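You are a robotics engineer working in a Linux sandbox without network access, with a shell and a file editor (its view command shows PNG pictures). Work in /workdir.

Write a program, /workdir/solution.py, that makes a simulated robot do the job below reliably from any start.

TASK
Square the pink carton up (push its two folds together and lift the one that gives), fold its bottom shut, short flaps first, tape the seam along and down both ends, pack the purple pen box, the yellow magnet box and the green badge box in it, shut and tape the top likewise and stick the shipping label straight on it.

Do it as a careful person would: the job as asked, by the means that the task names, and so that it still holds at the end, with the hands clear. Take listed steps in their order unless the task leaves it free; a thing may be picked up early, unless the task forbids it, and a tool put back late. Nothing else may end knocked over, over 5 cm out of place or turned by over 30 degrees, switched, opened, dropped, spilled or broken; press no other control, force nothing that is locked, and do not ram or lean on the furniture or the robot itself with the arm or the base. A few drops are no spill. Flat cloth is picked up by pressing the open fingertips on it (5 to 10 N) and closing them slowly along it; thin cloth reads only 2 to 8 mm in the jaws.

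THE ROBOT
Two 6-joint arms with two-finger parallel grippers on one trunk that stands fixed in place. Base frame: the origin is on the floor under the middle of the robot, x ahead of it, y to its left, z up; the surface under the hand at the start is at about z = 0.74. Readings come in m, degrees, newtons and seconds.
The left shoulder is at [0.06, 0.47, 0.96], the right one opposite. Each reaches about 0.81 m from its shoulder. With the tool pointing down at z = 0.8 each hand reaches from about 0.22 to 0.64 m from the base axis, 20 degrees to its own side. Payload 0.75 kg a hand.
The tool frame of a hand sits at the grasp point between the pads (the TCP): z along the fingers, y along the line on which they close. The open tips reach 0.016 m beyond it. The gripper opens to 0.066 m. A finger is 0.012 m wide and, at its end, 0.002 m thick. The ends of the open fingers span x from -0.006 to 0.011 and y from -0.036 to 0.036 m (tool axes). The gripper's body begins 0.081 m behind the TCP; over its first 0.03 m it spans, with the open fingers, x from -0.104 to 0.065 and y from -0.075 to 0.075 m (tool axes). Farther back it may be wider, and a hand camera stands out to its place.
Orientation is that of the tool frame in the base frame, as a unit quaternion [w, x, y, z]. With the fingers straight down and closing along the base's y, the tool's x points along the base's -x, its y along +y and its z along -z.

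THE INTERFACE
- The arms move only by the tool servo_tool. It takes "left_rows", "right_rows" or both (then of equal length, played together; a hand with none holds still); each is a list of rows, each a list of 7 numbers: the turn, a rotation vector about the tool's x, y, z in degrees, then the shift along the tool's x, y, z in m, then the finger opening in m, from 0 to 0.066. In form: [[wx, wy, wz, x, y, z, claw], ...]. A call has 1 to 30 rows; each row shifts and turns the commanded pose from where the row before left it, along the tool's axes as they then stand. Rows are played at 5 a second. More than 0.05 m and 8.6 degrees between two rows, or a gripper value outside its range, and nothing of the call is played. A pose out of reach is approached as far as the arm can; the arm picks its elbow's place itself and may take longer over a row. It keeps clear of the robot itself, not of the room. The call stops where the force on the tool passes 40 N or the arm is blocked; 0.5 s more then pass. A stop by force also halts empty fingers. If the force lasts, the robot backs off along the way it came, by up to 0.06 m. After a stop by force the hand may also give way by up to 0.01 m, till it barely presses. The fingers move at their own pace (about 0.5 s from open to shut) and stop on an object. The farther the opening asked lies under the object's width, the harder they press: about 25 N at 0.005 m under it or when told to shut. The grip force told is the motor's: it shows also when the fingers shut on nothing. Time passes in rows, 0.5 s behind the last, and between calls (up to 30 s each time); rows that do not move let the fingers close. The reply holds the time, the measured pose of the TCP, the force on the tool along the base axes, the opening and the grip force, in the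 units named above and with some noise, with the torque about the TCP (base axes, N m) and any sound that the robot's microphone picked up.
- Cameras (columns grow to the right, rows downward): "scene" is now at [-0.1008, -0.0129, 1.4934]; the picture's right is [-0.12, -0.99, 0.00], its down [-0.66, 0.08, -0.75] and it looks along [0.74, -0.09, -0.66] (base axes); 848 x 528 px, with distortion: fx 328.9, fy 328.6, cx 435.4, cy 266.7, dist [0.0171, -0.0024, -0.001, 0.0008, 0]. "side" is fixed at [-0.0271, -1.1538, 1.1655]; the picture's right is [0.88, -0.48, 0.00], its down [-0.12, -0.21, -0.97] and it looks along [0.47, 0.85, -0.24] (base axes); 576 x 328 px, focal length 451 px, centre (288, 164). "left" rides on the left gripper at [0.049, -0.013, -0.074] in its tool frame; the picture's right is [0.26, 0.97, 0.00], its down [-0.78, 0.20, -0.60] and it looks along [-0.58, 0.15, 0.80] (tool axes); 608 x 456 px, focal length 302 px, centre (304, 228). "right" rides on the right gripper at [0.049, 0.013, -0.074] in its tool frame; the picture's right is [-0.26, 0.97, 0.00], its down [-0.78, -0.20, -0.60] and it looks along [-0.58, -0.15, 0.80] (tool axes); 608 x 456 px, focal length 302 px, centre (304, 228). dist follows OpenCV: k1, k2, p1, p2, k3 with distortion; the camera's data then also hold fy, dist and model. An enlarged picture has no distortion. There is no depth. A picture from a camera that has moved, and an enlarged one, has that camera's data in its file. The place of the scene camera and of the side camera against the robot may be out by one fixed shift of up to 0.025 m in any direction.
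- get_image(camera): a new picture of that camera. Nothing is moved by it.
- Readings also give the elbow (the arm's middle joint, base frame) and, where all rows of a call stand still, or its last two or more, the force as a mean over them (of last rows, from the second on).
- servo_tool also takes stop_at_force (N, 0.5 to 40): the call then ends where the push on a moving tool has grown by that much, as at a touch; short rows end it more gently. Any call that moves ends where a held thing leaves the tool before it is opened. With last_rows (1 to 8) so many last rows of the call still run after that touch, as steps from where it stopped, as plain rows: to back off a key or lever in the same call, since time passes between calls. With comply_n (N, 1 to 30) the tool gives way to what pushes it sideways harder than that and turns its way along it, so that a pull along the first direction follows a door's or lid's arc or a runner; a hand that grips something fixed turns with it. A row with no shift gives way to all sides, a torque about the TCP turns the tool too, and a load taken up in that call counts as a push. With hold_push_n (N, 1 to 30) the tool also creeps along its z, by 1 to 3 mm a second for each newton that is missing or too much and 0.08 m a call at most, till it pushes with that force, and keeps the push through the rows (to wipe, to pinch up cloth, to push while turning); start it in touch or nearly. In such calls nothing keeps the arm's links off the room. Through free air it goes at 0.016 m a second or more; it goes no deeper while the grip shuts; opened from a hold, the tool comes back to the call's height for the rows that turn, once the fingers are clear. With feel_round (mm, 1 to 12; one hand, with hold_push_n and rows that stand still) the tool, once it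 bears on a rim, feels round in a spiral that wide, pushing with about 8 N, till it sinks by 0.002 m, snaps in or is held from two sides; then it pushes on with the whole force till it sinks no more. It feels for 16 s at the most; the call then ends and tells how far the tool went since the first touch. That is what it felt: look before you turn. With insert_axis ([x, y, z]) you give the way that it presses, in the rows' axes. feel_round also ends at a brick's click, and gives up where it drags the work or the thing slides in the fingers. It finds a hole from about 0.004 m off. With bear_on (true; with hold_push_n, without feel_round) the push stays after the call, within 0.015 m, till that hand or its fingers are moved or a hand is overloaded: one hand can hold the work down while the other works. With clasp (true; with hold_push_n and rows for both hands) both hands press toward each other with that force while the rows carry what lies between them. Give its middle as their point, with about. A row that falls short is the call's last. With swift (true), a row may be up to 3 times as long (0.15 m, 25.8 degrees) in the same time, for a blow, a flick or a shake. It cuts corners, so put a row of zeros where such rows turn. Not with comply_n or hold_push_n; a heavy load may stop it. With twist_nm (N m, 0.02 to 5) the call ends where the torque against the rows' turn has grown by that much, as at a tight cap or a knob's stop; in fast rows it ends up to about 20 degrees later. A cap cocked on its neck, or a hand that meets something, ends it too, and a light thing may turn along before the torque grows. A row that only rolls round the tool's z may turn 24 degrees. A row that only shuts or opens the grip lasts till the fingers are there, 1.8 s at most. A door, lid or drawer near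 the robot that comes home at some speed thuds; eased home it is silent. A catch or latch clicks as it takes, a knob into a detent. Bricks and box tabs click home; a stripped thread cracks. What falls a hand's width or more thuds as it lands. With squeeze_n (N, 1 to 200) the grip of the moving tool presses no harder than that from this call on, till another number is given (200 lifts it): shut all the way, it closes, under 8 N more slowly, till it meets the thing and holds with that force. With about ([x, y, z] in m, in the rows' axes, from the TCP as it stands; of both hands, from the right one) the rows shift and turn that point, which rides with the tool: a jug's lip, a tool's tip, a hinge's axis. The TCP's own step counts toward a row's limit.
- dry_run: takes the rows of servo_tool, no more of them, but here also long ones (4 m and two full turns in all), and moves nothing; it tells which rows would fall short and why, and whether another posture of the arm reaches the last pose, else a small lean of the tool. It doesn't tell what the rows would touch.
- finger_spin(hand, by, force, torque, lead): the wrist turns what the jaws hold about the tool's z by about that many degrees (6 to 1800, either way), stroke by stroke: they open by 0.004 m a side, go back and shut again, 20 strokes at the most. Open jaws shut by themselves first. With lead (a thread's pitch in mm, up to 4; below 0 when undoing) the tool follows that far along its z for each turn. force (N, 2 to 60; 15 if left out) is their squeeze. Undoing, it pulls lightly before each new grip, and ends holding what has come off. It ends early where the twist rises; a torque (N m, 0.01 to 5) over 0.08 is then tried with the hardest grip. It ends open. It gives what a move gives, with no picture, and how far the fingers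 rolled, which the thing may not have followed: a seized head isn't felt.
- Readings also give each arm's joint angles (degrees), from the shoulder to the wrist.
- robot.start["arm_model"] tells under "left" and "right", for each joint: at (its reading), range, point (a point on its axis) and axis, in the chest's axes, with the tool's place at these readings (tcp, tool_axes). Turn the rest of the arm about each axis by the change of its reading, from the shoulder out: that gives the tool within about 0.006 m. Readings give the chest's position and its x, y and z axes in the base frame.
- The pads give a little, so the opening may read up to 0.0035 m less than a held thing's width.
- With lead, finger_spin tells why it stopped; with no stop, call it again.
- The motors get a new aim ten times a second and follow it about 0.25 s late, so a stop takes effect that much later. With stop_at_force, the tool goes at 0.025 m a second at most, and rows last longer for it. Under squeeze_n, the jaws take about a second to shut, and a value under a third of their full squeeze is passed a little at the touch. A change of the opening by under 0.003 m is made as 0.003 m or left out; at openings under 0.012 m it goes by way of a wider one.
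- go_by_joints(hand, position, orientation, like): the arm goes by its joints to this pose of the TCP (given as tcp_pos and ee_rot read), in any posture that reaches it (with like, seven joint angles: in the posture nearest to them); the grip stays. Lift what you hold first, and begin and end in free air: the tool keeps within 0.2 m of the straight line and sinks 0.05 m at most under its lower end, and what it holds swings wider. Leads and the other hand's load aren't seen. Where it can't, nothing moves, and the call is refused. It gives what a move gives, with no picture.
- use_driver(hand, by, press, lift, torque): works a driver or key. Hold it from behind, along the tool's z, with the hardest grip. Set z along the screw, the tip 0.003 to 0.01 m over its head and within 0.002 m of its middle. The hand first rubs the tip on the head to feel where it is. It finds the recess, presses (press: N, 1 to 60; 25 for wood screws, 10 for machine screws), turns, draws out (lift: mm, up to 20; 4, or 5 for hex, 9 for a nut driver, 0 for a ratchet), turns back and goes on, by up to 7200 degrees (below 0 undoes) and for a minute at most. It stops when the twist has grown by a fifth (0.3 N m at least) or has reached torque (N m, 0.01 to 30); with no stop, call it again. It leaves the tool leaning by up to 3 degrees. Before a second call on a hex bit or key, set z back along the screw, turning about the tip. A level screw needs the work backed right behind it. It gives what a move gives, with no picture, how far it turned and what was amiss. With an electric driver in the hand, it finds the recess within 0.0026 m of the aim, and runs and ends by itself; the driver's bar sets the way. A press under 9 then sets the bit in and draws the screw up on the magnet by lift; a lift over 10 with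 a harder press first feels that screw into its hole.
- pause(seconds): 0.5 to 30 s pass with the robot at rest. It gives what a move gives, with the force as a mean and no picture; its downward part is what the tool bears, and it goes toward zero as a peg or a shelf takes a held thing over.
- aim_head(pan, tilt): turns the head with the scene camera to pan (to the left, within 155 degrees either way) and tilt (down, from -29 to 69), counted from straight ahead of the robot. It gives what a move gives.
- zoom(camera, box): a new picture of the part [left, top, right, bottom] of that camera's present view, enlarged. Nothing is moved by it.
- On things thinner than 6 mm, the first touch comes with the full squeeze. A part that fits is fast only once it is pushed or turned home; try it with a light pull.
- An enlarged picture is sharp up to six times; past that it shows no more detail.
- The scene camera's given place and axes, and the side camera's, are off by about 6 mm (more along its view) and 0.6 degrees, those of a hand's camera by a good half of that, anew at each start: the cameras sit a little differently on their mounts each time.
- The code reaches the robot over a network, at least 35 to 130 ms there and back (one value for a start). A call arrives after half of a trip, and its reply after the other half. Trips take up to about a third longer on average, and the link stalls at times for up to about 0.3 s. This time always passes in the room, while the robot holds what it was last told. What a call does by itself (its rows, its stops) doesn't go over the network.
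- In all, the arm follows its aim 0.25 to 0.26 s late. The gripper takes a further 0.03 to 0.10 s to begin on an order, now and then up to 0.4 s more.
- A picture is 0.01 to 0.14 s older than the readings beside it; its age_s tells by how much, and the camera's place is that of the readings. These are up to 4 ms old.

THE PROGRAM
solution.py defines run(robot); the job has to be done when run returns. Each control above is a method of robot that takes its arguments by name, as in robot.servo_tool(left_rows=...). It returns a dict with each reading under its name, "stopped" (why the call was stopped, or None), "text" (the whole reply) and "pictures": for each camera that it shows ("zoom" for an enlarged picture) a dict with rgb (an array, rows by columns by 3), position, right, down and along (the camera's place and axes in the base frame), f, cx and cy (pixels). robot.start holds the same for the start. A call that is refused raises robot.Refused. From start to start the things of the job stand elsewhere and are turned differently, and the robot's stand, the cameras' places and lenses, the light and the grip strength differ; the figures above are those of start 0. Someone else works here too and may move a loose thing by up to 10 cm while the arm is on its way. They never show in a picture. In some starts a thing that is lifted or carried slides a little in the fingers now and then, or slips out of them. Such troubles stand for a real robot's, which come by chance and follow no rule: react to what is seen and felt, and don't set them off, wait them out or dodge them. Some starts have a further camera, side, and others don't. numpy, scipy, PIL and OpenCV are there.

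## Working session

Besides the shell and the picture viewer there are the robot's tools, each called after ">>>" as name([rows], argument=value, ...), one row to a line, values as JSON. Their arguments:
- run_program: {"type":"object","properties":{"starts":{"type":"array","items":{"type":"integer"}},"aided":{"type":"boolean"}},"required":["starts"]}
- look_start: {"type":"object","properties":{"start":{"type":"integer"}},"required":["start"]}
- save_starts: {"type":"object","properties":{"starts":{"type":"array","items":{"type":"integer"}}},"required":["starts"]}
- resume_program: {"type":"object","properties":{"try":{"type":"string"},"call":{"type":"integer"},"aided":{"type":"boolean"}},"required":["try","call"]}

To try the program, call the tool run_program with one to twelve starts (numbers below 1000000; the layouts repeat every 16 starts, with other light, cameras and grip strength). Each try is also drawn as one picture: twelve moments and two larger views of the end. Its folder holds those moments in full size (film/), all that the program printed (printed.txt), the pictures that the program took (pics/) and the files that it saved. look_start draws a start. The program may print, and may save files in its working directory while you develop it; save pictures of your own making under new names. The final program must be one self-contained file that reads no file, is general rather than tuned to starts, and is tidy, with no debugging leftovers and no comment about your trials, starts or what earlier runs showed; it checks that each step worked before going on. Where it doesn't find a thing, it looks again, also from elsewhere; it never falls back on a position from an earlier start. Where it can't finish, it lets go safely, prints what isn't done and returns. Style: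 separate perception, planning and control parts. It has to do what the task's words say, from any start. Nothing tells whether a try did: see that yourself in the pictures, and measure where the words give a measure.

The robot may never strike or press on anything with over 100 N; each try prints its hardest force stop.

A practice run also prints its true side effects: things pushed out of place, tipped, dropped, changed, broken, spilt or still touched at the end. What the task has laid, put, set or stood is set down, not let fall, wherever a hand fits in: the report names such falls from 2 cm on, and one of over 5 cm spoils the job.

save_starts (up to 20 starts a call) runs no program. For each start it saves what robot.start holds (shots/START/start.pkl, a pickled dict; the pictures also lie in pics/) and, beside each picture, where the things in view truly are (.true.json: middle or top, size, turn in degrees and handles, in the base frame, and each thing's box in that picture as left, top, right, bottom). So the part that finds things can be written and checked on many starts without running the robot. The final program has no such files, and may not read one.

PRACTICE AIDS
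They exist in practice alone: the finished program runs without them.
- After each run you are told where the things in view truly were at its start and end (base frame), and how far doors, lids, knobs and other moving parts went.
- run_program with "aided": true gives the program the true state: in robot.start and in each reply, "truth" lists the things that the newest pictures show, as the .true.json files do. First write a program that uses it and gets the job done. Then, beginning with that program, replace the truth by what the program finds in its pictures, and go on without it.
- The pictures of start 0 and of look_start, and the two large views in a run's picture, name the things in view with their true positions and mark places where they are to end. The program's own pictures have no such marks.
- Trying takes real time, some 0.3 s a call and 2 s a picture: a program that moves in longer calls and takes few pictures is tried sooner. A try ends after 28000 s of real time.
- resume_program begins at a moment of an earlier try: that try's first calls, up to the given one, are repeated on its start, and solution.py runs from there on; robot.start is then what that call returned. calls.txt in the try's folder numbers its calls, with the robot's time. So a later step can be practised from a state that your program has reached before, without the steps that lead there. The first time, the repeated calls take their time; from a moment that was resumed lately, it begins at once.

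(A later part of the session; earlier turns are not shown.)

```bash
cd /workdir; ls; ls dev
```

```text
dev
old
pics
runs
shots
solution.py
start0
tmp
__pycache__
bot.py
build.py
cam.py
cart.py
core.py
geo.py
go.sh
gunx.py
job.py
kin.py
lab.py
last.sh
log.sh
plan.py
pr.sh
run.py
sheet.py
snap.sh
tail.sh
tapelog.sh
tp.py
vision.py
```

```bash
cd /workdir; cat dev/core.py
```

```text
from collections import namedtuple
from functools import partial
from itertools import product

import cv2
import numpy as np
from scipy.spatial.transform import Rotation

X, Y, Z = np.eye(3)
HANDS = {'left': 1, 'right': -1}
OPEN, SHUT, TIP = 0.066, 0.0, 0.016


class Trouble(Exception):
    """A step did not work."""


class Refusal(Trouble):
    """The robot did not begin a move."""


def require(condition, trouble):
    if not condition:
        raise Trouble(trouble)


# ---------------------------------------------------------------- geometry

def unit(v):
    v = np.asarray(v, float)
    return v / np.linalg.norm(v)


def rot(axis, degrees):
    x, y, z = unit(axis)
    k = np.array([[0, -z, y], [z, 0, -x], [-y, x, 0]])
    a = np.radians(degrees)
    return np.eye(3) + np.sin(a) * k + (1 - np.cos(a)) * k @ k


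def sind(a):
    return np.sin(np.radians(a))


def cosd(a):
    return np.cos(np.radians(a))


def wrap(a, period=360):
    return (a + period / 2) % period - period / 2


def heading(v):
    return np.degrees(np.arctan2(v[1], v[0]))


def along(degrees):
    return np.array([cosd(degrees), sind(degrees), 0])


def rotvec(R):
    return Rotation.from_matrix(R).as_rotvec(degrees=True)


def turned(v):
    return Rotation.from_rotvec(v, degrees=True).as_matrix()


def angle_between(A, B):
    return np.linalg.norm(rotvec(A.T @ B))


def slerp(A, B, t):
    return A @ turned(rotvec(A.T @ B) * t)


def frame(z, x=None, y=None):
    """Tool axes with the fingers along z, and x or y as near to the given direction as may be."""
    z = unit(z)
    x = np.cross(y, z) if x is None else np.asarray(x, float)
    x = unit(x - z * (x @ z))
    return np.column_stack([x, np.cross(z, x), z])


def leaning(direction, lean):
    """Tool axes with the fingers lean degrees from straight down toward direction, the hand's camera below."""
    return frame(direction * sind(lean) - Z * cosd(lean), x=-direction * cosd(lean) - Z * sind(lean))


# -------------------------------------------------------------- kinematics

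UPPER_ARM, FOREARM, WRIST, ELBOW_BEND = 0.3059, 0.300, 0.1997, 11.27
JOINT_RANGE = np.array([[-175, 175], [-104, 70], [25, 178], [-175, 175], [-105, 126], [-175, 175]], float)
JOINT_STIFFNESS = np.array([45, 250, 230, 35, 70, 35])     # N m per radian
JOINT_LAG = np.array([0.25, 0.5, 0.45, 0.25, 0.25, 0.25])  # degrees by which friction holds a joint back
LINK_WEIGHTS = (7.5, 4.0, 1.8)                             # N at the elbow, the wrist and the TCP


def shoulder(hand):
    return np.array([0.06, 0.47 * HANDS[hand], 0.96])


def chain(hand, q):
    """The joints' axes, a point on each, and the pose of the TCP."""
    s, base = HANDS[hand], shoulder(hand)
    waist = rot(Z, -s * q[0])
    elbow = base + waist @ rot(Y, q[1] + ELBOW_BEND) @ Z * UPPER_ARM
    arm = waist @ rot(Y, q[1] + q[2])
    wrist = elbow + arm @ Z * FOREARM
    rolled = arm @ rot(Z, -s * q[3])
    R = rolled @ rot(Y, q[4]) @ rot(Z, -s * q[5])
    axes = np.array([-s * Z, waist @ Y, waist @ Y, -s * arm @ Z, rolled @ Y, -s * R @ Z])
    return axes, np.array([base, base, elbow, wrist, wrist, wrist]), wrist + R @ Z * WRIST, R


def forward(hand, q):
    return chain(hand, q)[2:]


def inverse(hand, p, R, near):
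    """The joint angles for a pose, with the wrist turned most like in near; None if it is out of reach."""
    s = HANDS[hand]
    w = p - R @ Z * WRIST - shoulder(hand)
    d = np.linalg.norm(w)
    if not 0.05 < d < UPPER_ARM + FOREARM:
        return None
    upper = np.degrees(np.arccos((UPPER_ARM ** 2 + d * d - FOREARM ** 2) / (2 * UPPER_ARM * d)))
    lower = np.degrees(np.arccos((FOREARM ** 2 + d * d - UPPER_ARM ** 2) / (2 * FOREARM * d)))
    slope = np.degrees(np.arccos(w[2] / d))
    arm = [-s * heading(w), slope - upper - ELBOW_BEND, upper + lower + ELBOW_BEND]
    M = (rot(Z, heading(w)) @ rot(Y, slope + lower)).T @ R
    bend, first, last = np.degrees(np.arccos(np.clip(M[2, 2], -1, 1))), heading(M[:, 2]), heading([-M[2, 0], M[2, 1]])
    options = [np.array(arm + [wrap(-s * (first + flip)), sign * bend, wrap(-s * (last + flip))])
               for flip, sign in ((0, 1), (180, -1))]
    return min(options, key=lambda q: np.abs(q - near)[3:].sum())


def joint_room(q):
    """Degrees left to the nearest end of a joint's range."""
    return -90.0 if q is None else np.minimum(q - JOINT_RANGE[:, 0], JOINT_RANGE[:, 1] - q).min()


def give(hand, q, loads):
    """Degrees by which the joints yield to the arm's weight and to loads: (point in the tool's axes, force)."""
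    axes, points, p, R = chain(hand, q)
    forces = [(at, -weight * Z, joints) for at, weight, joints in zip((points[2], points[3], p), LINK_WEIGHTS, (2, 3, 6))]
    forces += [(p + R @ at, force, 6) for at, force in loads]
    torque = sum((axes * np.cross(at - points, force)).sum(1) * (np.arange(6) < joints) for at, force, joints in forces)
    return np.degrees(torque / JOINT_STIFFNESS)


# ------------------------------------------------------------- arm control

Way = namedtuple('Way', 'p R grip push', defaults=(None, None, None, None))
Way.__doc__ = """Where the TCP is to be, the opening, and the force to be put on what it touches; None keeps a value."""


class Arm:
    """What one arm has been told, and how its soft joints are allowed for."""

    def __init__(self, hand, reading):
        self.hand, self.offset = hand, np.zeros(6)
        self.read(reading)
        self.grip = OPEN
        self.contact = Z * TIP
        self.load = []
        self.restart()

    def read(self, reading):
        """The joints truly stand by their offsets away from what they read."""
        self.reading = reading
        self.q = np.array(reading[self.hand + '_joint angles'])[[0, 1, 3, 4, 5, 6]] + self.offset
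        self.p, self.R = forward(self.hand, self.q)
        self.gap = reading[self.hand + '_finger_gap']
        self.force = np.array(reading.get(self.hand + '_mean force', reading[self.hand + '_force']))

    def correct(self, offset):
        self.offset = self.offset + offset
        self.read(self.reading)
        self.replan()

    def restart(self):
        """Take the pose that is read for the commanded one, as the robot does at the start and after a stop."""
        w, x, y, z = self.reading[self.hand + '_ee_rot']
        self.aim = self.accepted = (np.array(self.reading[self.hand + '_tcp_pos']), Rotation.from_quat([x, y, z, w]).as_matrix())
        self.replan()

    def replan(self):
        """Let the next move begin where the arm is."""
        self.way = Way(self.p, self.R, self.grip, np.zeros(3))
        self.joints, self.drag, self.trim = self.q, np.zeros(6), np.zeros(6)

    @property
    def tip(self):
        return self.p + self.R @ self.contact

    @property
    def miss(self):
        """How far the tip is from where it was to be."""
        return self.tip - self.way.p - self.way.R @ self.contact

    def aim_at(self, way):
        """The pose to command so that the arm comes to rest at way."""
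        q = inverse(self.hand, way.p, way.R, self.joints)
        require(joint_room(q) >= 0, f'the {self.hand} arm does not reach {np.round(way.p, 3)}')
        self.drag = np.clip(self.drag + (q - self.joints) / 0.4, -1, 1)
        self.joints, self.way = q, way
        wanted = q - give(self.hand, q, self.load + [(self.contact, -way.push)]) + self.drag * JOINT_LAG + self.trim - self.offset
        return forward(self.hand, np.clip(wanted, JOINT_RANGE[:, 0] - [0, 0, 8, 0, 0, 0], JOINT_RANGE[:, 1]))


def filled(way, before):
    return Way(*(old if new is None else new for new, old in zip(Way(*way), before)))


def between(a, b, t):
    return Way(a.p + (b.p - a.p) * t, slerp(a.R, b.R, t), b.grip, a.push + (np.asarray(b.push) - a.push) * t)


class Arms:
    """Moves both arms through poses in the base frame."""

    ROW_TIME, ROWS_A_CALL, ROW_SHIFT, ROW_TURN = 0.2, 30, 0.048, 8.3

    def __init__(self, robot):
        self.robot = robot
        self.arm = {hand: Arm(hand, robot.start) for hand in HANDS}
        self.sounds = ''

    def __getitem__(self, hand):
        return self.arm[hand]

    def call(self, name, **arguments):
        """Use a control of the robot. No move is meant to end in a stop."""
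        try:
            reply = getattr(self.robot, name)(**arguments)
        except self.robot.Refused as refusal:
            for arm in self.arm.values():
                arm.aim = arm.accepted
            raise Refusal(f'the robot refused: {refusal}')
        for arm in self.arm.values():
            if arm.hand + '_tcp_pos' in reply:
                arm.read(reply)
            if reply.get('stopped'):
                arm.restart()
            arm.accepted = arm.aim
        self.sounds += ''.join(line for line in reply['text'].split('\n') if line.startswith('heard'))
        require(not reply.get('stopped'), reply.get('stopped'))
        return reply

    def jump(self, hand, p, R, like, halvings=2):
        """Go by the joints, through free air, to the posture most like the given one; in two legs where one is refused."""
        arm = self[hand]
        posture = inverse(hand, p, R, np.array(like, float))
        require(posture is not None, f'the {hand} arm does not reach {np.round(p, 3)}')
        arm.joints, arm.trim, arm.drag = posture, np.zeros(6), np.sign(posture - arm.q)
        arm.aim = arm.aim_at(Way(p, R, arm.grip, np.zeros(3)))
        x, y, z, w = Rotation.from_matrix(arm.aim[1]).as_quat().tolist()
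        try:
            self.call('go_by_joints', hand=hand, position=arm.aim[0].tolist(), orientation=[w, x, y, z], like=np.insert(posture, 2, 0).tolist())
        except Refusal:
            if not halvings:
                raise
            halfway = (arm.q + posture) / 2
            self.jump(hand, np.r_[(arm.p + p)[:2] / 2, max(arm.p[2], p[2])], forward(hand, halfway)[1], halfway, halvings - 1)
            self.jump(hand, p, R, like, halvings - 1)

    def move(self, speed=0.15, turn=38, rest=1, options=None, **ways):
        """Take each named hand through its list of ways, both in step."""
        ways = {hand: w if isinstance(w, list) else [w] for hand, w in ways.items()}
        aims = {hand: [] for hand in ways}
        for k in range(max(map(len, ways.values()))):
            legs = {hand: (self[hand].way, filled(w[min(k, len(w) - 1)], self[hand].way)) for hand, w in ways.items()}
            seconds = max(max(np.linalg.norm(b.p - a.p) / speed, angle_between(a.R, b.R) / turn,
                              np.linalg.norm(b.push - a.push) / 10) for a, b in legs.values())
            steps = max(1, int(np.ceil(seconds / self.ROW_TIME - 1e-6)))
            for i in range(1, steps + 1):
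                for hand, (a, b) in legs.items():
                    aims[hand].append((*self[hand].aim_at(between(a, b, i / steps)), b.grip))
        self.play({hand: a + a[-1:] * rest for hand, a in aims.items()}, options or {})

    def play(self, aims, options):
        rows = {hand: [] for hand in aims}
        for targets in zip(*aims.values()):
            pairs = [(self[hand], target) for hand, target in zip(aims, targets)]
            parts = int(np.ceil(max(max(np.linalg.norm(p - arm.aim[0]) / self.ROW_SHIFT,
                                        angle_between(arm.aim[1], R) / self.ROW_TURN, 1) for arm, (p, R, _) in pairs)))
            for arm, (p, R, grip) in pairs:
                (p0, R0), step = arm.aim, rotvec(arm.aim[1].T @ R) / parts
                rows[arm.hand] += [[*step.tolist(), *((R0 @ turned(step * i)).T @ (p - p0) / parts).tolist(), float(grip)]
                                   for i in range(parts)]
                arm.aim, arm.grip = (p, R), grip
        for first in range(0, len(next(iter(rows.values()))), self.ROWS_A_CALL):
            batch = {hand + '_rows': r[first:first + self.ROWS_A_CALL] for hand, r in rows.items()}
            self.call('servo_tool', **batch, **options)

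    def settle(self, *hands):
        """In free air: take up what is left between the wanted and the read pose."""
        for hand in hands:
            self[hand].trim += np.clip(self[hand].joints - self[hand].q, -3, 3) * 0.8
        self.move(**{hand: Way() for hand in hands})

    def shift(self, hand, by, **how):
        self.move(**{hand: Way(self[hand].way.p + by)}, **how)

    def fingers(self, hand, opening, squeeze=200):
        self.move(**{hand: Way(grip=opening)}, rest=0, options={'squeeze_n': squeeze})
```

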